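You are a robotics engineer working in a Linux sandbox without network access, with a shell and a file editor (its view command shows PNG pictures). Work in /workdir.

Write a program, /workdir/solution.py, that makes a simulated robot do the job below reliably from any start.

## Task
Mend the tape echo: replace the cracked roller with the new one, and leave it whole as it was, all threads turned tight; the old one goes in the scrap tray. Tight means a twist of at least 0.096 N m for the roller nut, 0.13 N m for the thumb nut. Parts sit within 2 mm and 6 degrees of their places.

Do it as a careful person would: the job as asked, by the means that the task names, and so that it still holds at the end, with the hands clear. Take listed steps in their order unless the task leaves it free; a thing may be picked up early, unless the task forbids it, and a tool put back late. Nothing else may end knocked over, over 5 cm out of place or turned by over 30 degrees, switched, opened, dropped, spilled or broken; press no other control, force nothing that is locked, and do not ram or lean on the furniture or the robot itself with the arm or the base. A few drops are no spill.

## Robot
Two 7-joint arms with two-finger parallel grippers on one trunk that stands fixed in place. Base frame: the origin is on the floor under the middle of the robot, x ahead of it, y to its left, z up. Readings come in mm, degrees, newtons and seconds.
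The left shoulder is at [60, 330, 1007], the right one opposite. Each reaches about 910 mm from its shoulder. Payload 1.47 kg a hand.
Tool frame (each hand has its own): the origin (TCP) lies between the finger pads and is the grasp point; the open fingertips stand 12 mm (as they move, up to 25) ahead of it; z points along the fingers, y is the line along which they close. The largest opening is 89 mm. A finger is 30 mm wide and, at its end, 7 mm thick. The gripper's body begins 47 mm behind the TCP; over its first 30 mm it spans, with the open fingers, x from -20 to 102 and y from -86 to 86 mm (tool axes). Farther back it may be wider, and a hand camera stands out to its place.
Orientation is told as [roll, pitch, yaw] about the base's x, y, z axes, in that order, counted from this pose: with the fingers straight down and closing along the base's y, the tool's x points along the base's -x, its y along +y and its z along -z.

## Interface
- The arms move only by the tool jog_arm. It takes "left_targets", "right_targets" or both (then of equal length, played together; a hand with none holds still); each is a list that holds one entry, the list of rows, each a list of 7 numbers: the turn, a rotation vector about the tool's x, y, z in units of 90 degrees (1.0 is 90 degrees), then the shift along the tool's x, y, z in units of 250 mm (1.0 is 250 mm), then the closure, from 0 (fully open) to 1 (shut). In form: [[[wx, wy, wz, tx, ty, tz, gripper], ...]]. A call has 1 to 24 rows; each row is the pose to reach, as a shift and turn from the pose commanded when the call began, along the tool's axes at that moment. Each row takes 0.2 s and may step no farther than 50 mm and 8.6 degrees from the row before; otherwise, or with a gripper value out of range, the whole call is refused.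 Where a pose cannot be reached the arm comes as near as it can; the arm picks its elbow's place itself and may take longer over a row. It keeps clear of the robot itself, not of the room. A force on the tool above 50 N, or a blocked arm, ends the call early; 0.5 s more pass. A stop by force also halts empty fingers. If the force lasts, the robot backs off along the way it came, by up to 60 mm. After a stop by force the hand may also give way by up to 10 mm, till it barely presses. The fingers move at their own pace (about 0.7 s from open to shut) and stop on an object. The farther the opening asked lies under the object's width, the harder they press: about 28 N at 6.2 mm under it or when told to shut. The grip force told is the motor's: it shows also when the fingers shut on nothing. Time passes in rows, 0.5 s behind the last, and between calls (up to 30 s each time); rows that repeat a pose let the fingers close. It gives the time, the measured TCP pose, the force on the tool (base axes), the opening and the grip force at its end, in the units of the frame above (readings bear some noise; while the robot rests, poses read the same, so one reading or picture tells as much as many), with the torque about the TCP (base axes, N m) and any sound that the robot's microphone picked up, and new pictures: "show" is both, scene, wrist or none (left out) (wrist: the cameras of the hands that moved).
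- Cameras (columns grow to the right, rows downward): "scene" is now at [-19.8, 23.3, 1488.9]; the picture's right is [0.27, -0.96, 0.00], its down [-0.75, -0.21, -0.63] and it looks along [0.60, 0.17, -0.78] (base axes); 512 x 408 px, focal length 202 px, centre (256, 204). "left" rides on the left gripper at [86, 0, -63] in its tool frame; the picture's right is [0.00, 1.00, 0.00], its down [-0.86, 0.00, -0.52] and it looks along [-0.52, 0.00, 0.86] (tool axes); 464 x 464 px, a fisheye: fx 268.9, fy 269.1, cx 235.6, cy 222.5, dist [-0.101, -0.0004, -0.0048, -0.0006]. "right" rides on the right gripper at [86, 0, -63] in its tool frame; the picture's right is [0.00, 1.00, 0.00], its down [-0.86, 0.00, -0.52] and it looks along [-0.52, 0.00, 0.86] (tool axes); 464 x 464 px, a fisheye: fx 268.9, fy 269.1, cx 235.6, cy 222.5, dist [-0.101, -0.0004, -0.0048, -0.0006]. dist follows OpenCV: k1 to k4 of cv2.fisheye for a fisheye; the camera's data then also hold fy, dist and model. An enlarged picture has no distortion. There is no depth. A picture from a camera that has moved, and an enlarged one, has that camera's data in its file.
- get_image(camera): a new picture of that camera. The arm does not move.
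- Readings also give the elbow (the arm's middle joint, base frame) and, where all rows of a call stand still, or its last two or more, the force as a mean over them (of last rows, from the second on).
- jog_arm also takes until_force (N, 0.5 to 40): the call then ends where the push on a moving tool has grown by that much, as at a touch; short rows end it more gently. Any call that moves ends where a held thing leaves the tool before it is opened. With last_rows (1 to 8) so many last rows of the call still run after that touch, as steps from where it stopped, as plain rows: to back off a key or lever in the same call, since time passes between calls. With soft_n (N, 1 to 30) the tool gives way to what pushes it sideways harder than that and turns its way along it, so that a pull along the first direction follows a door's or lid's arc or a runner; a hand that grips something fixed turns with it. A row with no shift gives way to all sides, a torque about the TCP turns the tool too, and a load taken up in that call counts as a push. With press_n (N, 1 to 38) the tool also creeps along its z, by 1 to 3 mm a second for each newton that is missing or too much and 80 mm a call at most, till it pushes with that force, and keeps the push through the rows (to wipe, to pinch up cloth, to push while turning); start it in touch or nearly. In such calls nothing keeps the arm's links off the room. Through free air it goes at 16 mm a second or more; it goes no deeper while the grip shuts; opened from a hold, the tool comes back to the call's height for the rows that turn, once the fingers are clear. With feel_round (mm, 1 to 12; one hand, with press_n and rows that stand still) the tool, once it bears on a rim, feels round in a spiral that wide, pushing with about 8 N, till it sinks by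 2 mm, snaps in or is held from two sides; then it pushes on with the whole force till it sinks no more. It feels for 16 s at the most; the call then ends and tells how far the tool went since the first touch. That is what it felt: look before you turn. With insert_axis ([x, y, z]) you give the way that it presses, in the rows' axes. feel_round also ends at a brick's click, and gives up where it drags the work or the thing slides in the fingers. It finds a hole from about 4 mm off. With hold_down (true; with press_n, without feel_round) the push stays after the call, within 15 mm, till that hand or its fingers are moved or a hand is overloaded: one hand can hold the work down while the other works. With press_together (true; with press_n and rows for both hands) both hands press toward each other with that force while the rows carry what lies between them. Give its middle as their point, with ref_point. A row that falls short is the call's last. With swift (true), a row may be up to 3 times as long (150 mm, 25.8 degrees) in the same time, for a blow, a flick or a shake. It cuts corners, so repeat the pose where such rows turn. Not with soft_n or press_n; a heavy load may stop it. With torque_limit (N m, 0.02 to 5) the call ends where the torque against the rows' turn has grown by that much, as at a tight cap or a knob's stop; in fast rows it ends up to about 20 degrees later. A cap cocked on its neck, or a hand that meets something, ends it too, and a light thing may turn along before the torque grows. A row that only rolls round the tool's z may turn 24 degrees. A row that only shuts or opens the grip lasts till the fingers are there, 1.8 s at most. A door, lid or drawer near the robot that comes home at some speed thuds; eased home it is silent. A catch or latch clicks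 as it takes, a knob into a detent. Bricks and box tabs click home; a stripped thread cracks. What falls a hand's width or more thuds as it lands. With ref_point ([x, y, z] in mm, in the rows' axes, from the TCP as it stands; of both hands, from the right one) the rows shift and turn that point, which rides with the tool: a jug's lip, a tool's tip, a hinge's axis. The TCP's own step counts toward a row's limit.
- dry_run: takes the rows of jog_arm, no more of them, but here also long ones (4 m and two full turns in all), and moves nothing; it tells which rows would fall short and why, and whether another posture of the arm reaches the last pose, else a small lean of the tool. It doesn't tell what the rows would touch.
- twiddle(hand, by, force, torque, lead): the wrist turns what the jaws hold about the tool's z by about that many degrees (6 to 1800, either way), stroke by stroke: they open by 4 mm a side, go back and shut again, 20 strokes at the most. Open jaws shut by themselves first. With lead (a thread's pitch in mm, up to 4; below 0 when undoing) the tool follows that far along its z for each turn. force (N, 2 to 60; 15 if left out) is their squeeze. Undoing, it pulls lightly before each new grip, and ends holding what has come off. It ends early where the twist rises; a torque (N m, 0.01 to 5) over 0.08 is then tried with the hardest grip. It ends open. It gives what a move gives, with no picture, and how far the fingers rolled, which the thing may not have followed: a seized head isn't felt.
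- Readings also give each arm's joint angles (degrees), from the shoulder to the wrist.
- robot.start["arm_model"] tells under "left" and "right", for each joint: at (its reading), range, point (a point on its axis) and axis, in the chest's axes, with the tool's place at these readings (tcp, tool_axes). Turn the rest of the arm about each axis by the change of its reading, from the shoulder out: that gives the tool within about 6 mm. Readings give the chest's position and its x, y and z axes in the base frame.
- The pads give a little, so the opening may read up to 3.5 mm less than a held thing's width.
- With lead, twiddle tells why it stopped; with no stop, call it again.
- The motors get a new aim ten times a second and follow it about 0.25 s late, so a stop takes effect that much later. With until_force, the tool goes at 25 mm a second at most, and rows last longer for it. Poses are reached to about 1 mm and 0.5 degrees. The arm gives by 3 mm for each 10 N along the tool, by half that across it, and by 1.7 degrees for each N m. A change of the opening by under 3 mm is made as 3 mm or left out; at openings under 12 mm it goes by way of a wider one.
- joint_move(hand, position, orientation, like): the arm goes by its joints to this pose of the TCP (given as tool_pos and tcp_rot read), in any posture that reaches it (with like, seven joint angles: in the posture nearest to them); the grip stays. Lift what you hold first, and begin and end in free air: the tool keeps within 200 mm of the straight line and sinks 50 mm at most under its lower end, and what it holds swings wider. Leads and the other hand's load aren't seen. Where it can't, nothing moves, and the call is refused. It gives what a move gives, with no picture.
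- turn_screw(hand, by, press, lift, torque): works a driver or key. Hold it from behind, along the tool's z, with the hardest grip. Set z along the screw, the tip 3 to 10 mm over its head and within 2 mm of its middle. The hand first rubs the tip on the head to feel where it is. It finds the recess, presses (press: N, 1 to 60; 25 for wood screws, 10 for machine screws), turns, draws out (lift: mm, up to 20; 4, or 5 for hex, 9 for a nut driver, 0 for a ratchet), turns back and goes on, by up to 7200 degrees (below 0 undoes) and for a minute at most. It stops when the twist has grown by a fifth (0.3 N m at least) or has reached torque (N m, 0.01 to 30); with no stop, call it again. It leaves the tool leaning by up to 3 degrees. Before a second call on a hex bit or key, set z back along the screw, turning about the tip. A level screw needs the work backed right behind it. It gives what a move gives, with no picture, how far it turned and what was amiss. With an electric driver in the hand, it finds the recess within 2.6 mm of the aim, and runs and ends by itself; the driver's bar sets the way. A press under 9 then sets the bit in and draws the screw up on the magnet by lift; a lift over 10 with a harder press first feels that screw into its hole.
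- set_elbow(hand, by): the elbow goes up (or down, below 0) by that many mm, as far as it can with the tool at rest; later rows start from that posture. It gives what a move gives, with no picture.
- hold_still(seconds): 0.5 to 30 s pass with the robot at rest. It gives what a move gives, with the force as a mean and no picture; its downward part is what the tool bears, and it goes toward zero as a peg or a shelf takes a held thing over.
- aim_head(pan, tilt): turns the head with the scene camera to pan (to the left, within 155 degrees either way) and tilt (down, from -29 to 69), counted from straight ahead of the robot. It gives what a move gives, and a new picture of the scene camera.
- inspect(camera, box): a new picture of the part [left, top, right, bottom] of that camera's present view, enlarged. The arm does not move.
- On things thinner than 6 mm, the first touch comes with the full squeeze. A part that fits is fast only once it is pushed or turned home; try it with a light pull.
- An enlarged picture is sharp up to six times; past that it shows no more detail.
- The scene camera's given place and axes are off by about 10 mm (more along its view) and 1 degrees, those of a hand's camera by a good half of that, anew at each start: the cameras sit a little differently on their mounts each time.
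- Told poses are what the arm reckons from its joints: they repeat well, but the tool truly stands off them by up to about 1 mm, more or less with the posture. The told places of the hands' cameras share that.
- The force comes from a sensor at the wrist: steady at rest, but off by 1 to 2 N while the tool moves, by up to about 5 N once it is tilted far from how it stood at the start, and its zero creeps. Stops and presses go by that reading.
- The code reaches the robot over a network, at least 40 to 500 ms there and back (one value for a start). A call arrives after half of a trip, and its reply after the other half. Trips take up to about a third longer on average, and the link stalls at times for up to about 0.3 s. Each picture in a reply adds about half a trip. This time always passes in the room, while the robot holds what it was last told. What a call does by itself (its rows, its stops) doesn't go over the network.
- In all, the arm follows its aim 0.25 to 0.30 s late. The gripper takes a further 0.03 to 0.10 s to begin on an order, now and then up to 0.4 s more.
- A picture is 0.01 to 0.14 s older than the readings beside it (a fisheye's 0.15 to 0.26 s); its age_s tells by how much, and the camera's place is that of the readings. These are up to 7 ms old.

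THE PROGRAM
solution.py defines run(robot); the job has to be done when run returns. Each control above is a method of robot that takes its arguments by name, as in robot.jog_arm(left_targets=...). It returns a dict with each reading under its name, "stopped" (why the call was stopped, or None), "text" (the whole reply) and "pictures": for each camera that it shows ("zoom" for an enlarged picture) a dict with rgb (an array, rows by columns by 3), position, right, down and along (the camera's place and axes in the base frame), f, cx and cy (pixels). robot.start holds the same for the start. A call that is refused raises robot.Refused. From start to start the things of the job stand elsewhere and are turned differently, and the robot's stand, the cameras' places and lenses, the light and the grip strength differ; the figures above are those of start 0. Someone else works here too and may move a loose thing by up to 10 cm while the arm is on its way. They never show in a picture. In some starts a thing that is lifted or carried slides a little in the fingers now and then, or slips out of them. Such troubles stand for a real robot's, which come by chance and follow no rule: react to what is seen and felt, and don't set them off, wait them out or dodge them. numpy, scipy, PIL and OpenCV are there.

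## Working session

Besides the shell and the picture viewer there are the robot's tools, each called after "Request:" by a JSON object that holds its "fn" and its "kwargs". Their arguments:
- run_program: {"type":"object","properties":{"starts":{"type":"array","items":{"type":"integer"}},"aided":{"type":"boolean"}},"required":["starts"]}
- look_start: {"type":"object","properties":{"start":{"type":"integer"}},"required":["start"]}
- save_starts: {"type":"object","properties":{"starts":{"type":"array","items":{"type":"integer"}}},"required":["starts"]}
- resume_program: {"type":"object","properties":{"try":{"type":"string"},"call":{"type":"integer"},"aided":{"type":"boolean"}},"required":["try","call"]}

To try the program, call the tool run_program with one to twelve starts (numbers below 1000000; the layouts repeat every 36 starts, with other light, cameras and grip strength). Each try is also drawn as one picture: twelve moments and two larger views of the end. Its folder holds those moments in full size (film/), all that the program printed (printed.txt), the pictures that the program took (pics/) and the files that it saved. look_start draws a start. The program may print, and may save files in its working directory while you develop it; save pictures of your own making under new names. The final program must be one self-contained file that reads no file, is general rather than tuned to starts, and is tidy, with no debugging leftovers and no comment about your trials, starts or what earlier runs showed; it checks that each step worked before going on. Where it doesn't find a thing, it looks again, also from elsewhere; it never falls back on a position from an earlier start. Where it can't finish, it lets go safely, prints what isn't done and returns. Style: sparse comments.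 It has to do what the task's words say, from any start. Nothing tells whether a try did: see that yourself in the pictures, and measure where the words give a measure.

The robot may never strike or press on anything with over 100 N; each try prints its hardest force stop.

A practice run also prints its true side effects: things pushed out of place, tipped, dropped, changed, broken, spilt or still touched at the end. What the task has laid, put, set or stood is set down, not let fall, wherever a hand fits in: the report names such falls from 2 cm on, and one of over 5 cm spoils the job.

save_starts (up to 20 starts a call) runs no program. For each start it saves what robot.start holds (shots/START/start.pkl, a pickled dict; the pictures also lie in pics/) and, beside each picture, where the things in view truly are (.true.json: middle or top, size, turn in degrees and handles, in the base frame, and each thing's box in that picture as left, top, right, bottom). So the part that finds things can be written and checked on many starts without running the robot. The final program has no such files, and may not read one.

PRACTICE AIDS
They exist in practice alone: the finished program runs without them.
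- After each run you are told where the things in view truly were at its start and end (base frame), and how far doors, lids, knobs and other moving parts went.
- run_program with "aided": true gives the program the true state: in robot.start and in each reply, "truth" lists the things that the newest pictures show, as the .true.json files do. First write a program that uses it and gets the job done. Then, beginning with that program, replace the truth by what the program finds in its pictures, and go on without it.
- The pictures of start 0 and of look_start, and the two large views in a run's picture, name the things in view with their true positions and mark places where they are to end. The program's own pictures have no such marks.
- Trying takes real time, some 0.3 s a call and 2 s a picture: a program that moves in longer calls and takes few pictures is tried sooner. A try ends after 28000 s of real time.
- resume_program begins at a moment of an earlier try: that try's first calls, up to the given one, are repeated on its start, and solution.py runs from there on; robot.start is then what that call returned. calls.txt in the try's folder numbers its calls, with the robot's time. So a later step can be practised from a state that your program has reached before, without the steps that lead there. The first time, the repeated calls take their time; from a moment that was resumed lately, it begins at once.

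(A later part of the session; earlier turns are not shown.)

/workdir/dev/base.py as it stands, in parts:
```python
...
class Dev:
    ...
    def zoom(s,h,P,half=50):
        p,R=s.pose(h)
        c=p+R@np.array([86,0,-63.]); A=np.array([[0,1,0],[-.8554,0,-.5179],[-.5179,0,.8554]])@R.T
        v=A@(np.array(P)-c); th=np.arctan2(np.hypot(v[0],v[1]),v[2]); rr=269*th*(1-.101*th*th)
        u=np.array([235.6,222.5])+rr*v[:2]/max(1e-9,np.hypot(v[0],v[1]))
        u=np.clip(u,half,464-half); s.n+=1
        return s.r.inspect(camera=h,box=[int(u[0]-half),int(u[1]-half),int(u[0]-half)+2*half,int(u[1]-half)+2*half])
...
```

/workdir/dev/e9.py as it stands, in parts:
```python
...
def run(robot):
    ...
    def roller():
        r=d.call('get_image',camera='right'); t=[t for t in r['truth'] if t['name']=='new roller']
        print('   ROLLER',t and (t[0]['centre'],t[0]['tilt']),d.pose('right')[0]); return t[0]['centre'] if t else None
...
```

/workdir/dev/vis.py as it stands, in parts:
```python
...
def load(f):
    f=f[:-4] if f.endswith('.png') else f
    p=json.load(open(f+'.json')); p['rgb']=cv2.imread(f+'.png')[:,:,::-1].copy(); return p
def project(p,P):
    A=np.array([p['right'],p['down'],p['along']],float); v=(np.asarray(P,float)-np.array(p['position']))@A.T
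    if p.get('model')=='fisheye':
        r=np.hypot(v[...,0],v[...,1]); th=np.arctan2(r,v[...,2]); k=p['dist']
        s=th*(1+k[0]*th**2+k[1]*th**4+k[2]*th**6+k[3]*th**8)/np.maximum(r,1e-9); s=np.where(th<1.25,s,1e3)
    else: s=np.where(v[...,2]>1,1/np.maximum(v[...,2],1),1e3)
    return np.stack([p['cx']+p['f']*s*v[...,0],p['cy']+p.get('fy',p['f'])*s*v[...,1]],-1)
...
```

View /tmp/m.png

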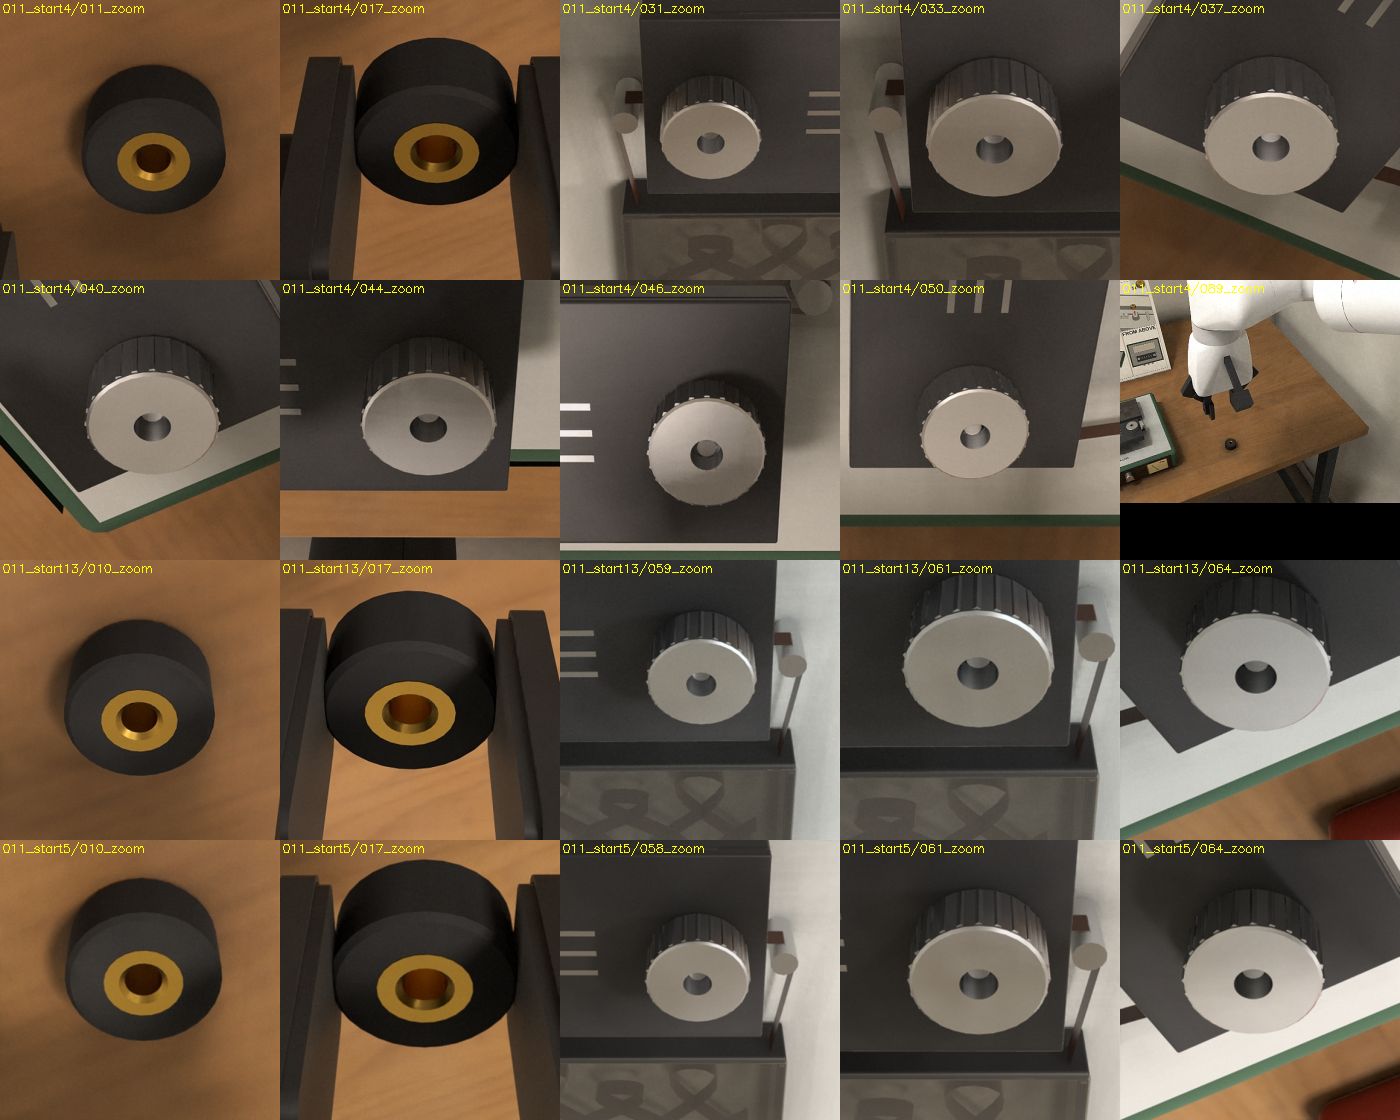

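```bash
mkdir -p /workdir/src; cd /workdir; cat > src/10_view.py <<'E'
class View:
    """A picture with its camera; mount is the correction (turn in degrees, shift in mm, camera axes)."""

    def __init__(self, picture, mount=None):
        self.picture = picture
        self.rgb = np.ascontiguousarray(picture["rgb"], np.float32)
        told = np.array([picture["right"], picture["down"], picture["along"]], float)
        mount = np.zeros(6) if mount is None else mount
        self.axes = Rotation.from_rotvec(mount[:3], degrees=True).as_matrix().T @ told
        self.origin = np.array(picture["position"], float) + mount[3:] @ told
        self.focal = np.array([picture["f"], picture.get("fy", picture["f"])], float)
        self.centre = np.array([picture["cx"], picture["cy"]], float) - 0.5
        self.bend = picture["dist"] if picture.get("model") == "fisheye" else None

    def project(self, points):
        v = (np.asarray(points, float) - self.origin) @ self.axes.T
        side = np.maximum(np.hypot(v[..., 0], v[..., 1]), 1e-9)
        angle = np.arctan2(side, v[..., 2])
        if self.bend is None:
            spread = np.tan(np.minimum(angle, 1.5))
        else:
            spread = angle * (1 + sum(k * angle ** (2 * i + 2) for i, k in enumerate(self.bend)))
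            spread = np.where(angle < 1.02, spread, 10.0)
        return self.centre + self.focal * v[..., :2] * (spread / side)[..., None]

    def inside(self, pixels, margin=1):
        rows, cols = self.rgb.shape[:2]
        return np.all((pixels >= margin) & (pixels <= np.array([cols, rows]) - 1 - margin), -1)

    def sample(self, points):
        """Colours at points of the room, and which of them the picture shows."""
        pixels = self.project(points)
        grid = pixels.reshape(-1, pixels.shape[-2], 2).astype(np.float32)
        colours = cv2.remap(self.rgb, grid, None, cv2.INTER_LINEAR, borderMode=cv2.BORDER_REPLICATE)
        return colours.reshape(pixels.shape[:-1] + (3,)), self.inside(pixels)

    def grain(self, point):
        """Millimetres per pixel at a point."""
        return np.linalg.norm(np.asarray(point) - self.origin) / self.focal[0]

    def onto(self, points, z):
        """Where the lines of sight through the points meet the level z."""
        d = np.asarray(points, float) - self.origin
        return self.origin + d * ((z - self.origin[2]) / d[..., 2:])


def level_grid(centre, half, step):
    n = int(np.ceil(half / step))
    x, y = np.meshgrid(*[np.arange(-n, n + 1) * step] * 2, indexing="ij")
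    return np.asarray(centre, float) + np.stack([x, y, 0 * x], -1)


def spokes(count):
    a = np.arange(count) * 2 * np.pi / count
    return np.stack([np.cos(a), np.sin(a), 0 * a], -1)


def edge_field(colours, shown, blur=1.0):
    """Edge strength, levelled off to 0..1, times the doubled angle of the edge's normal."""
    soft = cv2.GaussianBlur(np.sqrt(colours + 4), (0, 0), blur)
    gx, gy = np.gradient(soft, axis=(0, 1))
    field = ((gx + 1j * gy) ** 2).sum(-1)
    size = np.abs(field)
    floor = max(6 * np.median(size[shown]), 0.004) if shown.any() else 1.0
    return field / (size + floor) * cv2.erode(shown.astype(np.uint8), np.ones((5, 5), np.uint8))


def match_edges(field, offsets, normals, weights):
    """Mean agreement of the field with model edges (offsets in cells), for each cell as the model's origin."""
    n = int(np.ceil(np.abs(offsets).max())) + 1
    kernel = np.zeros((2 * n + 1, 2 * n + 1), complex)
    value = (normals[:, 0] + 1j * normals[:, 1]) ** 2 * weights / weights.sum()
    cells = np.rint(offsets).astype(int) + n
    np.add.at(kernel, (cells[:, 0], cells[:, 1]), value)
    return sum(cv2.filter2D(np.float32(f(field)), -1, np.float32(f(kernel)), borderType=cv2.BORDER_CONSTANT)
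               for f in (np.real, np.imag))


def trace_circle(view, centre, radius, band=0.7):
    """Fit the level circle that lies near centre; gives its centre, radius and the share of it that was seen."""
    centre, ways = np.array(centre, float), spokes(96)
    step = max(0.04, 0.5 * view.grain(centre))
    n = int(np.ceil(band / step)) + 3
    found, share = radius, 0.0
    for _ in range(3):
        radii = found + np.arange(-n, n + 1) * step
        colours, shown = view.sample(centre + ways[:, None] * radii[:, None])
        slope = np.linalg.norm(gaussian_filter1d(colours, 1.5, axis=1, order=1, mode="nearest"), axis=-1)
        slope[~shown.all(1)] = 0
        k = 3 + (slope * np.exp(-0.5 * ((radii - found) / band) ** 2))[:, 3:-3].argmax(1)
        a, b, c = (slope[np.arange(len(ways)), k + i] for i in (-1, 0, 1))
        edge = radii[k] + step * np.clip(0.5 * (a - c) / np.minimum(a - 2 * b + c, -1e-6), -1, 1)
        base = np.minimum(b / (0.5 * np.median(b) + 0.3), 1)
        design = np.column_stack([ways[:, :2], np.ones(len(ways))])
        fit = np.array([0, 0, found])
        for spread in (0.6, 0.3, 0.2, 0.12, 0.12):
            weight = base / (1 + ((edge - design @ fit) / max(spread, step)) ** 2) ** 2
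            normal = design.T @ (design * weight[:, None]) + 1e-3 * np.eye(3)
            fit = fit + np.linalg.solve(normal, design.T @ (weight * (edge - design @ fit)))
        centre[:2] += fit[:2]
        found, share = fit[2], weight.mean()
    return centre, found, share
E
cat > src/00_head.py <<'E'
"""Mend the tape echo: swap its cracked pinch roller for the new one and put it together again."""
from dataclasses import dataclass

import cv2
import numpy as np
from scipy.ndimage import gaussian_filter1d, maximum_filter
from scipy.optimize import least_squares
from scipy.spatial.transform import Rotation

E
cat > dev/cal.py <<'E'
import sys,glob; sys.path.insert(0,'dev')
from vis import load
exec(open('src/00_head.py').read()+open('src/10_view.py').read())
np.set_printoptions(precision=2, suppress=True, linewidth=200)
def coarse(v,c,radii,half=14):
    step=.25; g=level_grid(c,half+max(radii)+2,step); col,sh=v.sample(g); f=edge_field(col,sh,1.3)
    w=spokes(72)[:,:2]; s=match_edges(f,np.vstack([w*r/step for r in radii]),np.vstack([w]*len(radii)),np.ones(72*len(radii)))
    i=np.unravel_index(s.argmax(),s.shape); return g[i],s[i]
def calib(pics,c,extra=False):
    obs=[]
    for p in pics:
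        v=View(p); q,s=coarse(v,c,[3.2,11.1]); q,r,sh=trace_circle(v,q,3.2); obs.append((p,v.project(q),r,sh,s))
    def res(x):
        out=[(View(p,x[:6]).project([x[6],x[7],c[2]])-u)*View(p).grain(c) for p,u,*_ in obs]
        return np.concatenate(out+[x[:3]/.6*.08,x[3:6]/5*.08])
    r=least_squares(res,np.r_[np.zeros(6),c[:2]])
    return r.x,r.fun[:-6],obs
if __name__=='__main__':
  for s,nuts in((1,[(640,-145),(640,5)]),(4,[(640,-45),(640,105)]),(5,[(640,-95),(640,55)]),(13,[(690,-45),(690,105)])):
    fs=sorted(glob.glob(f'runs/011_start{s}/pics/*zoom.png'))
    for k in(0,1):
        pics=[load(f) for f in fs[2+7*k:9+7*k]]; c=np.array([*nuts[k],851.])
        x,r,obs=calib(pics,c)
        print(s,k,x[:6],'nut err',x[6:]-c[:2],'rms %.3f max %.3f'%(r.std(),abs(r).max()),'score',np.array([o[4] for o in obs]).min().round(2),'share',np.array([o[3] for o in obs]).min().round(2))
        print('    r bore',np.array([trace_circle(View(p,x[:6]),[*x[6:],851],3.2)[1] for p in pics]),'top',np.array([trace_circle(View(p,x[:6]),[*x[6:],851],10.9,.4)[1] for p in pics]))
        if k==0:
            import json
            t=[t for t in json.load(open(f'shots/{s}/pics/000_right.true.json'))['things'] if t['name']=='new roller'][0]['centre']
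            v=View(load(fs[0]),x[:6]); q,sc=coarse(v,[t[0],t[1],754],[6.3]); q,r,sh=trace_circle(v,q,6.3); print('    roller err',q[:2]-t[:2],r,sh)
E
python3 dev/cal.py
```

```text
1 0 [ 0.26  0.    0.07 -2.48  0.94 -7.39] nut err [ 0.38 -0.09] rms 0.078 max 0.134 score 0.82 share 0.78
    r bore [3.33 3.34 3.33 3.32 3.32 3.34 3.34] top [11.46 11.46 11.42 11.41 11.42 11.7  11.44]
    roller err [-0.05  0.36] 6.963148740561648 0.9363055685742675
1 1 [-0.05 -0.37  0.17  2.51  6.3   3.13] nut err [0.79 1.04] rms 0.153 max 0.326 score 0.72 share 0.88
    r bore [3.33 3.33 3.31 3.3  3.32 3.32 3.31] top [11.45 11.48 11.43 11.4  11.43 11.65 11.4 ]
4 0 [-0.2   0.06 -0.33 -2.25 -4.03 -8.24] nut err [-0.14  0.23] rms 0.079 max 0.176 score 0.8 share 0.75
    r bore [3.33 3.34 3.33 3.33 3.33 3.33 3.34] top [11.44 11.46 11.41 11.42 11.4  11.63 11.43]
    roller err [ 0.   -0.07] 6.961716830111427 0.9339819656496117
4 1 [-0.03 -0.03 -0.09  6.26  0.45  0.73] nut err [ 0.18 -0.95] rms 0.072 max 0.126 score 0.61 share 0.82
    r bore [3.36 3.38 3.37 3.37 3.36 3.37 3.36] top [11.56 11.59 11.57 11.54 11.53 11.68 11.51]
5 0 [ 0.07  0.13 -0.03 -1.68  2.2   4.03] nut err [ 0.25 -0.49] rms 0.114 max 0.198 score 0.52 share 0.78
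    r bore [3.34 3.35 3.34 3.33 3.32 3.33 3.34] top [11.54 11.55 11.49 11.46 11.44 11.68 11.5 ]
    roller err [ 0.49 -0.55] 7.0287954353812765 0.9523370942403325
5 1 [ 0.72 -0.13 -0.38  1.38  0.41 -3.16] nut err [1.12 1.09] rms 0.120 max 0.249 score 0.83 share 0.84
    r bore [3.33 3.33 3.31 3.29 3.3  3.31 3.31] top [11.48 11.47 11.46 11.37 11.38 11.61 11.42]
13 0 [ 0.56 -0.56  0.19  2.68 -0.44 -2.04] nut err [0.13 0.49] rms 0.077 max 0.177 score 0.73 share 0.8
    r bore [3.35 3.34 3.34 3.33 3.33 3.35 3.34] top [11.47 11.46 11.4  11.41 11.4  11.65 11.41]
    roller err [0.6  0.98] 6.969847560517996 0.9166637015063803
13 1 [ 0.36 -0.56  0.    2.03  5.06  4.98] nut err [0.45 1.04] rms 0.069 max 0.141 score 0.56 share 0.88
    r bore [3.34 3.34 3.34 3.33 3.33 3.34 3.33] top [11.52 11.5  11.54 11.47 11.46 11.73 11.47]
```

```bash
cd /workdir; cat > /tmp/a.py <<'E'
import sys; sys.path.insert(0,'dev')
from cal import *
P='runs/006_start0/pics/'; Q='runs/007_start0/pics/'
pics=[load(P+n) for n in('097_zoom','099_zoom','100_zoom','102_zoom')]
obs=[]
for p in pics:
    v=View(p); q,s=coarse(v,[640,55,832],[3.2,9.8]); q,r,sh=trace_circle(v,q,3.3); obs.append((p,v.project(q),np.array([640,55,832.])))
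p=load(Q+'174_zoom'); v=View(p); q,s=coarse(v,[567,-128,754],[7]); q,r,sh=trace_circle(v,q,7); obs.append((p,v.project(q),np.array([567,-128,754.])))
r=least_squares(lambda x:np.concatenate([(View(p,x).project(c)-u)*View(p).grain(c) for p,u,c in obs]+[x[:3]/.6*.2,x[3:]/5*.2]),np.zeros(6)); M=r.x; print(M,r.fun); np.save('/tmp/M0.npy',M)
def orth(f,z,x0,x1,y0,y1,res,grid):
    v=View(load(f),M); X,Y=np.meshgrid(np.arange(x1,x0,-res),np.arange(y1,y0,-res),indexing='ij')
    im,sh=v.sample(np.stack([X,Y,0*X+z],-1)); im=(im*sh[...,None])[:,:,::-1].astype(np.uint8).copy()
    for x in range(int(np.ceil(x0/grid))*grid,int(x1),grid):
        r=int((x1-x)/res); cv2.line(im,(0,r),(8,r),(0,255,255),1); cv2.putText(im,str(x-640),(10,r+4),0,.35,(0,255,255),1)
    for y in range(int(np.ceil(y0/grid))*grid,int(y1),grid):
        c=int((y1-y)/res); cv2.line(im,(c,0),(c,8),(0,255,255),1); cv2.putText(im,str(y-80),(c-10,20),0,.35,(0,255,255),1)
    return im
# deck height from the lettering
best=[]
for z in np.arange(792,801,.5):
    a=orth(P+'100_zoom',z,595,615,25,80,.2,1000).astype(float).mean(2); b=orth(P+'102_zoom',z,595,615,25,80,.2,1000).astype(float).mean(2)
    a-=cv2.GaussianBlur(a,(0,0),6); b-=cv2.GaussianBlur(b,(0,0),6); best.append((round(np.corrcoef(a.ravel(),b.ravel())[0,1],2),z))
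print(max(best))
def tri(*o):
    A=np.zeros((3,3));b=np.zeros(3)
    for f,u in o:
        v=View(load(f),M); d=np.r_[(np.array(u)-v.centre)/v.focal,1]@v.axes; d/=np.linalg.norm(d); N=np.eye(3)-np.outer(d,d); A+=N; b+=N@v.origin
    return np.linalg.solve(A,b)-[640,80,0]
k=464/350
print('capstan top',tri((P+'102_zoom',(797-464,1229-928)),(Q+'167_zoom',((529-350)*k,(1030-700)*k))))
print('spindle top',tri((Q+'169_zoom',((911-700)*k,(974-700)*k)),(Q+'167_zoom',((562-350)*k,(983-700)*k))))
def atx(f,u,x):
    v=View(load(f),M); d=np.r_[(np.array(u)-v.centre)/v.focal,1]@v.axes; return v.origin+d*(x-v.origin[0])/d[0]-[640,80,0]
for x in(653.5,654,655,656): print('tape',atx(Q+'167_zoom',(100,(960-700)*k),x),atx(Q+'167_zoom',(100,(989-700)*k),x))
print('post shoulder, tip',atx(Q+'171_zoom',((1260-1050)*k,(903-700)*k),640),atx(Q+'171_zoom',((1262-1050)*k,(958-700)*k),640))
ims=[orth(P+'096_right',796.5,560,820,-90,250,.5,20),orth(P+'102_zoom',808,600,730,-25,145,.25,10)]
cv2.imwrite('/tmp/m.png',np.hstack(ims))
for f,c in((Q+'131_zoom',[642,-260,750]),(Q+'146_zoom',[589,-260,748]),(Q+'163_zoom',[545,-260,754]),(Q+'174_zoom',[567,-128,754])):
    v=View(load(f),M); R=[3.3,9.8] if '131' in f else [8.2] if '146' in f else [7]
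    q,s=coarse(v,c,R); q,r,sh=trace_circle(v,q,R[0]); print(f,q,r,sh)
    w=spokes(96); rad=np.arange(1,16,.1); col,_=v.sample(q+w[:,None]*rad[:,None]); g=np.linalg.norm(gaussian_filter1d(col,1,axis=1,order=1),axis=-1)
    for name,sel in(('far',w[:,0]>.7),('side',abs(w[:,0])<.3),('near',w[:,0]<-.7)):
        m=g[sel].mean(0); pk=[i for i in range(1,len(m)-1) if m[i]>=m[i-1] and m[i]>m[i+1] and m[i]>1]
        print('   ',name,[(round(rad[i],1).item(),round(float(m[i]),1)) for i in pk])
E
python3 /tmp/a.py
```

```text
[ 0.75 -0.21  0.89 -3.89 -2.39  2.76] [ 0.04 -0.09  0.19  0.35 -0.04 -0.69  0.18  0.06 -0.37  0.36  0.25 -0.07  0.3  -0.16 -0.1   0.11]
(np.float64(0.88), np.float64(797.5))
capstan top [ 20.88 -29.04 815.04]
spindle top [  0.01 -24.78 827.62]
tape [ 13.5  -43.97 807.75] [ 13.5  -43.5  813.86]
tape [ 14.   -44.04 807.18] [ 14.   -43.57 813.33]
tape [ 15.   -44.19 806.06] [ 15.   -43.71 812.26]
tape [ 16.   -44.33 804.93] [ 16.   -43.85 811.2 ]
post shoulder, tip [  0.   -75.42 835.19] [  0.   -75.57 845.94]
runs/007_start0/pics/131_zoom [ 640.4  -259.98  750.  ] 3.254676500977905 0.9875807380857555
    far [(3.3, 25.7), (9.7, 8.5)]
    side [(2.7, 1.7), (3.3, 29.2), (9.7, 6.5), (10.2, 6.8)]
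    near [(3.3, 24.7), (9.7, 18.7), (10.5, 26.6), (11.1, 2.8), (12.2, 1.4), (12.5, 1.3), (12.9, 1.6), (13.2, 1.3), (13.6, 1.3), (14.0, 1.7), (15.4, 2.5), (15.6, 2.5), (15.8, 2.6)]
runs/007_start0/pics/146_zoom [ 586.55 -259.77  748.  ] 8.662383351822296 0.8347962083495565
    far [(1.4, 3.6), (2.9, 27.4), (4.6, 4.6), (8.6, 27.4)]
    side [(3.2, 16.4), (4.2, 9.3), (5.1, 1.1), (6.0, 1.1), (6.7, 1.1), (7.4, 1.3), (8.2, 8.8), (8.7, 44.7)]
    near [(1.1, 2.5), (3.5, 43.2), (6.8, 1.4), (7.9, 5.5), (8.7, 22.1), (11.2, 3.2), (11.7, 3.7), (12.6, 7.8), (13.0, 3.2)]
runs/007_start0/pics/163_zoom [ 545.5  -260.15  754.  ] 6.858119567860803 0.9260481697554335
    far [(2.5, 35.2), (3.4, 2.0), (4.3, 10.2), (6.9, 13.2), (8.1, 2.6), (12.6, 11.0)]
    side [(2.5, 1.4), (3.1, 21.5), (4.3, 4.9), (6.9, 13.8), (8.3, 3.6), (9.1, 1.0), (12.7, 3.5), (13.3, 4.5), (13.7, 4.0), (14.2, 1.7)]
    near [(3.9, 3.1), (4.3, 31.9), (6.9, 16.8), (8.3, 2.4), (12.8, 3.3), (13.4, 2.2), (14.5, 7.2), (15.2, 1.9)]
runs/007_start0/pics/174_zoom [ 566.57 -127.64  754.  ] 6.843446698246623 0.9478198929841156
    far [(2.6, 36.2), (3.4, 1.7), (4.3, 16.2), (6.8, 26.0), (12.7, 18.2)]
    side [(3.1, 24.0), (4.3, 5.7), (6.8, 28.7), (12.7, 1.3), (13.5, 12.2)]
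    near [(3.9, 4.6), (4.3, 30.9), (6.8, 28.2), (12.8, 1.8), (14.4, 5.3)]
```

View /tmp/m.png

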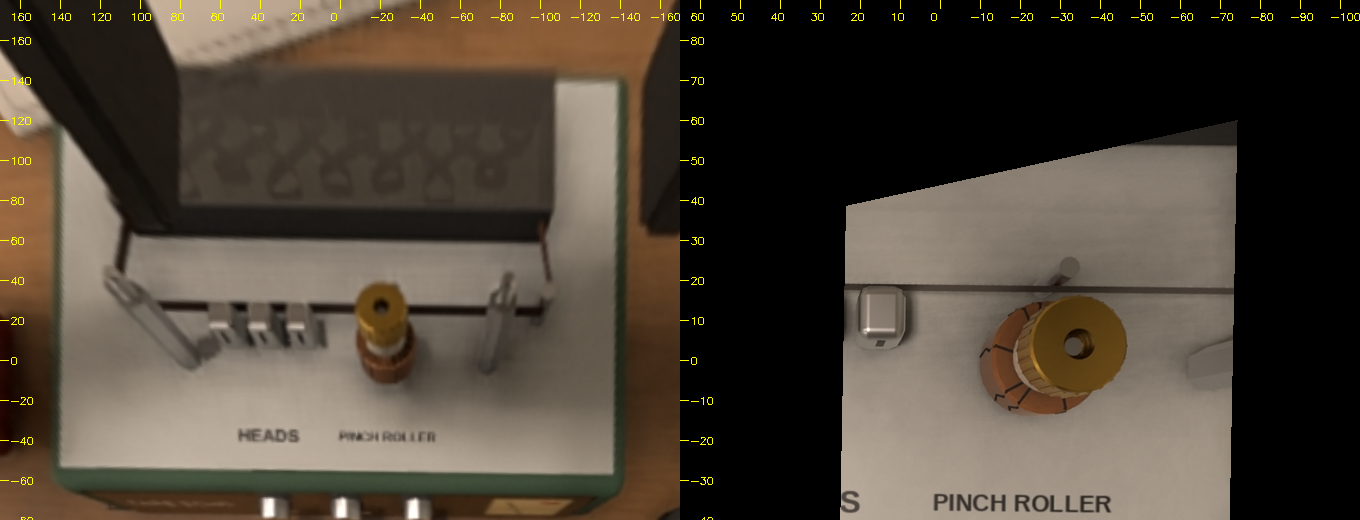

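```bash
cd /workdir
cat > src/20_find.py <<'E'
def turn_z(yaw):
    return Rotation.from_euler("z", yaw, degrees=True).as_matrix()


def outline(x0, x1, y0, y1, pitch):
    """Points and normals along a rectangle."""
    xs, ys = np.arange(x0 + pitch / 2, x1, pitch), np.arange(y0 + pitch / 2, y1, pitch)
    points = [(x, y) for y in (y0, y1) for x in xs] + [(x, y) for x in (x0, x1) for y in ys]
    return np.array(points), np.array([(0, 1)] * (2 * len(xs)) + [(1, 0)] * (2 * len(ys)), float)


def circle(x, y, radius, count):
    ways = spokes(count)[:, :2]
    return np.array([x, y]) + radius * ways, ways


def join(*shapes):
    return tuple(np.vstack(part) for part in zip(*shapes))


def match_shape(view, layers, centre, half, step, yaws):
    """Best score, place and yaw of a shape given as (height, points, normals) layers over the level of centre."""
    size = max(np.abs(points).max() for _, points, _ in layers)
    total = sum(len(points) for _, points, _ in layers)
    grid = level_grid(centre, half + size, step)
    fields = [edge_field(*view.sample(grid + [0, 0, height])) for height, _, _ in layers]
    near = np.abs(grid - centre).max(-1) <= half
    best = (-1.0, np.array(centre, float), 0.0)
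    for yaw in yaws:
        turn = turn_z(yaw)[:2, :2].T
        score = near * sum(match_edges(field, points @ turn / step, normals @ turn, np.full(len(points), 1 / total))
                           for field, (_, points, normals) in zip(fields, layers))
        cell = np.unravel_index(score.argmax(), score.shape)
        if score[cell] > best[0]:
            best = (float(score[cell]), grid[cell], float(yaw))
    return best


def find_machine(view, centre, half, levels, yaws, step):
    """Score, place (on the table, midway between the studs) and yaw of the closed tape echo."""
    top = join(outline(-28, 28, -92, 92, 6), circle(0, 75, 11.5, 12), circle(0, -75, 11.5, 12))
    layers = [(DECK, *outline(-55, 145, -141, 141, 6)), (COVER_TOP + 4, *top)]
    return max((match_shape(view, layers, np.array([centre[0], centre[1], z]), half, step, yaws) for z in levels),
               key=lambda found: found[0])
E
sed -i 's/value = (normals\[:, 0\] + 1j \* normals\[:, 1\]) \*\* 2 \* weights \/ weights.sum()/value = (normals[:, 0] + 1j * normals[:, 1]) ** 2 * weights/; s/"""Mean agreement of the field/"""Weighted agreement of the field/' src/10_view.py
sed -i 's/np.ones(72\*len(radii)))/np.ones(72*len(radii))\/72\/len(radii))/' dev/cal.py
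cat > /tmp/a.py <<'E'
import sys,pickle,time,json; sys.path.insert(0,'dev')
DECK,COVER_TOP=58,99
for f in('00_head','10_view','20_find'): exec(open(f'src/{f}.py').read())
np.set_printoptions(precision=0, suppress=True, linewidth=200)
for s in range(20):
    st=pickle.load(open(f'shots/{s}/start.pkl','rb'))
    t=[t for c in('left','right','scene') for t in json.load(open(f'shots/{s}/pics/000_{c}.true.json'))['things'] if t['name']=='head cover'][0]['centre']
    out=[];t0=time.time()
    for c in('left','right'):
        v=View(st['pictures'][c])
        sc,p,y=find_machine(v,[700,0],350,np.arange(660,841,15),np.arange(-42,43,3.),5)
        sc2,p2,y2=find_machine(v,p,30,p[2]+np.arange(-12,13,4),y+np.arange(-3,3.1,1),2.5)
        out.append(f'{sc:.2f} {sc2:.2f} {p2-[t[0],t[1],740]} {y2:.0f}')
    print(s,out,round(time.time()-t0,1))
E
python3 /tmp/a.py
```

```text
0 ['0.50 0.51 [ 0.  0. -5.] 0', '0.45 0.40 [-8.  0. 14.] 0'] 5.0
1 ['0.51 0.51 [-12.   0.  -1.] -1', '0.46 0.41 [-5.  5. -2.] 1'] 4.9
2 ['0.55 0.56 [-15.   2.  10.] 0', '0.49 0.47 [-15.   0.  10.] 0'] 5.3
3 ['0.47 0.50 [-5.  2.  2.] 0', '0.57 0.54 [2. 0. 6.] 0'] 5.2
4 ['0.69 0.65 [-2. -5.  3.] 0', '0.54 0.55 [ 2.  2. -9.] 1'] 5.1
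5 ['0.44 0.44 [0. 2. 2.] 0', '0.67 0.57 [-8.  0.  2.] 0'] 4.9
6 ['0.52 0.52 [ 2.  5. -1.] 0', '0.45 0.45 [-2. -8.  3.] 0'] 5.0
7 ['0.48 0.51 [ 0.  0. -5.] 0', '0.45 0.41 [ 0. -5.  6.] 0'] 5.0
8 ['0.44 0.47 [ -5.   2. -12.] 0', '0.44 0.41 [-12.  -2.  -5.] 1'] 5.0
9 ['0.49 0.48 [-10.   5.  10.] -1', '0.51 0.47 [-20.  -8.  10.] 1'] 4.9
10 ['0.48 0.41 [2. 5. 6.] -1', '0.48 0.34 [105.  -2. -73.] 0'] 5.1
11 ['0.47 0.39 [-10. -12.   2.] -1', '0.49 0.44 [ 2. -2. -5.] 0'] 4.9
12 ['0.54 0.51 [ 0. -5.  3.] 0', '0.51 0.45 [-8.  5.  6.] 0'] 4.8
13 ['0.47 0.45 [-10.   8.   7.] 0', '0.46 0.42 [-2. -2.  6.] 0'] 4.9
14 ['0.40 0.42 [ 5.  0. -5.] -1', '0.42 0.39 [-10. -10.   6.] 0'] 5.0
15 ['0.48 0.50 [-5.  2. -9.] 0', '0.50 0.47 [-5. -2. -9.] 0'] 4.8
16 ['0.51 0.52 [-12.   8.  14.] 0', '0.54 0.52 [-2.  5.  6.] 0'] 4.7
17 ['0.48 0.58 [-2. -5. -9.] 0', '0.55 0.53 [-18.  -5.   7.] 0'] 4.7
18 ['0.46 0.48 [  0.   2. -16.] 0', '0.45 0.41 [-8. -5. 10.] 0'] 4.7
19 ['0.40 0.47 [-8.  5. -9.] 0', '0.62 0.56 [-5.  8. -1.] -1'] 4.7
```

```bash
cd /workdir; ls; ls dev src runs; nproc; free -g
```

```text
__pycache__
dev
pics
runs
shots
solution.py
src
start0
dev:
base.py
cal.py
e1.py
e2.py
e3.py
e4.py
e5.py
e6.py
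e7.py
e8.py
e9.py
mont.py
vis.py

runs:
002_start0
003_start0
004_start0
005_start0
006_start0
007_start0
008_start0
009_start0
010_start0
011_start1
011_start13
011_start4
011_start5

src:
00_head.py
10_view.py
20_find.py
2
               total        used        free      shared  buff/cache   available
Mem:               3           0           3           0           0           3
Swap:              0           0           0
```

```bash
cd /workdir; for f in src/*.py; do echo "=== $f"; cat $f; done
```

```text
=== src/00_head.py
"""Mend the tape echo: swap its cracked pinch roller for the new one and put it together again."""
from dataclasses import dataclass

import cv2
import numpy as np
from scipy.ndimage import gaussian_filter1d, maximum_filter
from scipy.optimize import least_squares
from scipy.spatial.transform import Rotation

=== src/10_view.py
class View:
    """A picture with its camera; mount is the correction (turn in degrees, shift in mm, camera axes)."""

    def __init__(self, picture, mount=None):
        self.picture = picture
        self.rgb = np.ascontiguousarray(picture["rgb"], np.float32)
        told = np.array([picture["right"], picture["down"], picture["along"]], float)
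        mount = np.zeros(6) if mount is None else mount
        self.axes = Rotation.from_rotvec(mount[:3], degrees=True).as_matrix().T @ told
        self.origin = np.array(picture["position"], float) + mount[3:] @ told
        self.focal = np.array([picture["f"], picture.get("fy", picture["f"])], float)
        self.centre = np.array([picture["cx"], picture["cy"]], float) - 0.5
        self.bend = picture["dist"] if picture.get("model") == "fisheye" else None

    def project(self, points):
        v = (np.asarray(points, float) - self.origin) @ self.axes.T
        side = np.maximum(np.hypot(v[..., 0], v[..., 1]), 1e-9)
        angle = np.arctan2(side, v[..., 2])
        if self.bend is None:
            spread = np.tan(np.minimum(angle, 1.5))
        else:
            spread = angle * (1 + sum(k * angle ** (2 * i + 2) for i, k in enumerate(self.bend)))
            spread = np.where(angle < 1.02, spread, 10.0)
        return self.centre + self.focal * v[..., :2] * (spread / side)[..., None]

    def inside(self, pixels, margin=1):
        rows, cols = self.rgb.shape[:2]
        return np.all((pixels >= margin) & (pixels <= np.array([cols, rows]) - 1 - margin), -1)

    def sample(self, points):
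        """Colours at points of the room, and which of them the picture shows."""
        pixels = self.project(points)
        grid = pixels.reshape(-1, pixels.shape[-2], 2).astype(np.float32)
        colours = cv2.remap(self.rgb, grid, None, cv2.INTER_LINEAR, borderMode=cv2.BORDER_REPLICATE)
        return colours.reshape(pixels.shape[:-1] + (3,)), self.inside(pixels)

    def grain(self, point):
        """Millimetres per pixel at a point."""
        return np.linalg.norm(np.asarray(point) - self.origin) / self.focal[0]

    def onto(self, points, z):
        """Where the lines of sight through the points meet the level z."""
        d = np.asarray(points, float) - self.origin
        return self.origin + d * ((z - self.origin[2]) / d[..., 2:])


def level_grid(centre, half, step):
    n = int(np.ceil(half / step))
    x, y = np.meshgrid(*[np.arange(-n, n + 1) * step] * 2, indexing="ij")
    return np.asarray(centre, float) + np.stack([x, y, 0 * x], -1)


def spokes(count):
    a = np.arange(count) * 2 * np.pi / count
    return np.stack([np.cos(a), np.sin(a), 0 * a], -1)


def edge_field(colours, shown, blur=1.0):
    """Edge strength, levelled off to 0..1, times the doubled angle of the edge's normal."""
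    soft = cv2.GaussianBlur(np.sqrt(colours + 4), (0, 0), blur)
    gx, gy = np.gradient(soft, axis=(0, 1))
    field = ((gx + 1j * gy) ** 2).sum(-1)
    size = np.abs(field)
    floor = max(6 * np.median(size[shown]), 0.004) if shown.any() else 1.0
    return field / (size + floor) * cv2.erode(shown.astype(np.uint8), np.ones((5, 5), np.uint8))


def match_edges(field, offsets, normals, weights):
    """Weighted agreement of the field with model edges (offsets in cells), for each cell as the model's origin."""
    n = int(np.ceil(np.abs(offsets).max())) + 1
    kernel = np.zeros((2 * n + 1, 2 * n + 1), complex)
    value = (normals[:, 0] + 1j * normals[:, 1]) ** 2 * weights
    cells = np.rint(offsets).astype(int) + n
    np.add.at(kernel, (cells[:, 0], cells[:, 1]), value)
    return sum(cv2.filter2D(np.float32(f(field)), -1, np.float32(f(kernel)), borderType=cv2.BORDER_CONSTANT)
               for f in (np.real, np.imag))


def trace_circle(view, centre, radius, band=0.7):
    """Fit the level circle that lies near centre; gives its centre, radius and the share of it that was seen."""
    centre, ways = np.array(centre, float), spokes(96)
    step = max(0.04, 0.5 * view.grain(centre))
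    n = int(np.ceil(band / step)) + 3
    found, share = radius, 0.0
    for _ in range(3):
        radii = found + np.arange(-n, n + 1) * step
        colours, shown = view.sample(centre + ways[:, None] * radii[:, None])
        slope = np.linalg.norm(gaussian_filter1d(colours, 1.5, axis=1, order=1, mode="nearest"), axis=-1)
        slope[~shown.all(1)] = 0
        k = 3 + (slope * np.exp(-0.5 * ((radii - found) / band) ** 2))[:, 3:-3].argmax(1)
        a, b, c = (slope[np.arange(len(ways)), k + i] for i in (-1, 0, 1))
        edge = radii[k] + step * np.clip(0.5 * (a - c) / np.minimum(a - 2 * b + c, -1e-6), -1, 1)
        base = np.minimum(b / (0.5 * np.median(b) + 0.3), 1)
        design = np.column_stack([ways[:, :2], np.ones(len(ways))])
        fit = np.array([0, 0, found])
        for spread in (0.6, 0.3, 0.2, 0.12, 0.12):
            weight = base / (1 + ((edge - design @ fit) / max(spread, step)) ** 2) ** 2
            normal = design.T @ (design * weight[:, None]) + 1e-3 * np.eye(3)
            fit = fit + np.linalg.solve(normal, design.T @ (weight * (edge - design @ fit)))
        centre[:2] += fit[:2]
        found, share = fit[2], weight.mean()
    return centre, found, share
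=== src/20_find.py
def turn_z(yaw):
    return Rotation.from_euler("z", yaw, degrees=True).as_matrix()


def outline(x0, x1, y0, y1, pitch):
    """Points and normals along a rectangle."""
    xs, ys = np.arange(x0 + pitch / 2, x1, pitch), np.arange(y0 + pitch / 2, y1, pitch)
    points = [(x, y) for y in (y0, y1) for x in xs] + [(x, y) for x in (x0, x1) for y in ys]
    return np.array(points), np.array([(0, 1)] * (2 * len(xs)) + [(1, 0)] * (2 * len(ys)), float)


def circle(x, y, radius, count):
    ways = spokes(count)[:, :2]
    return np.array([x, y]) + radius * ways, ways


def join(*shapes):
    return tuple(np.vstack(part) for part in zip(*shapes))


def match_shape(view, layers, centre, half, step, yaws):
    """Best score, place and yaw of a shape given as (height, points, normals) layers over the level of centre."""
    size = max(np.abs(points).max() for _, points, _ in layers)
    total = sum(len(points) for _, points, _ in layers)
    grid = level_grid(centre, half + size, step)
    fields = [edge_field(*view.sample(grid + [0, 0, height])) for height, _, _ in layers]
    near = np.abs(grid - centre).max(-1) <= half
    best = (-1.0, np.array(centre, float), 0.0)
    for yaw in yaws:
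        turn = turn_z(yaw)[:2, :2].T
        score = near * sum(match_edges(field, points @ turn / step, normals @ turn, np.full(len(points), 1 / total))
                           for field, (_, points, normals) in zip(fields, layers))
        cell = np.unravel_index(score.argmax(), score.shape)
        if score[cell] > best[0]:
            best = (float(score[cell]), grid[cell], float(yaw))
    return best


def find_machine(view, centre, half, levels, yaws, step):
    """Score, place (on the table, midway between the studs) and yaw of the closed tape echo."""
    top = join(outline(-28, 28, -92, 92, 6), circle(0, 75, 11.5, 12), circle(0, -75, 11.5, 12))
    layers = [(DECK, *outline(-55, 145, -141, 141, 6)), (COVER_TOP + 4, *top)]
    return max((match_shape(view, layers, np.array([centre[0], centre[1], z]), half, step, yaws) for z in levels),
               key=lambda found: found[0])
```

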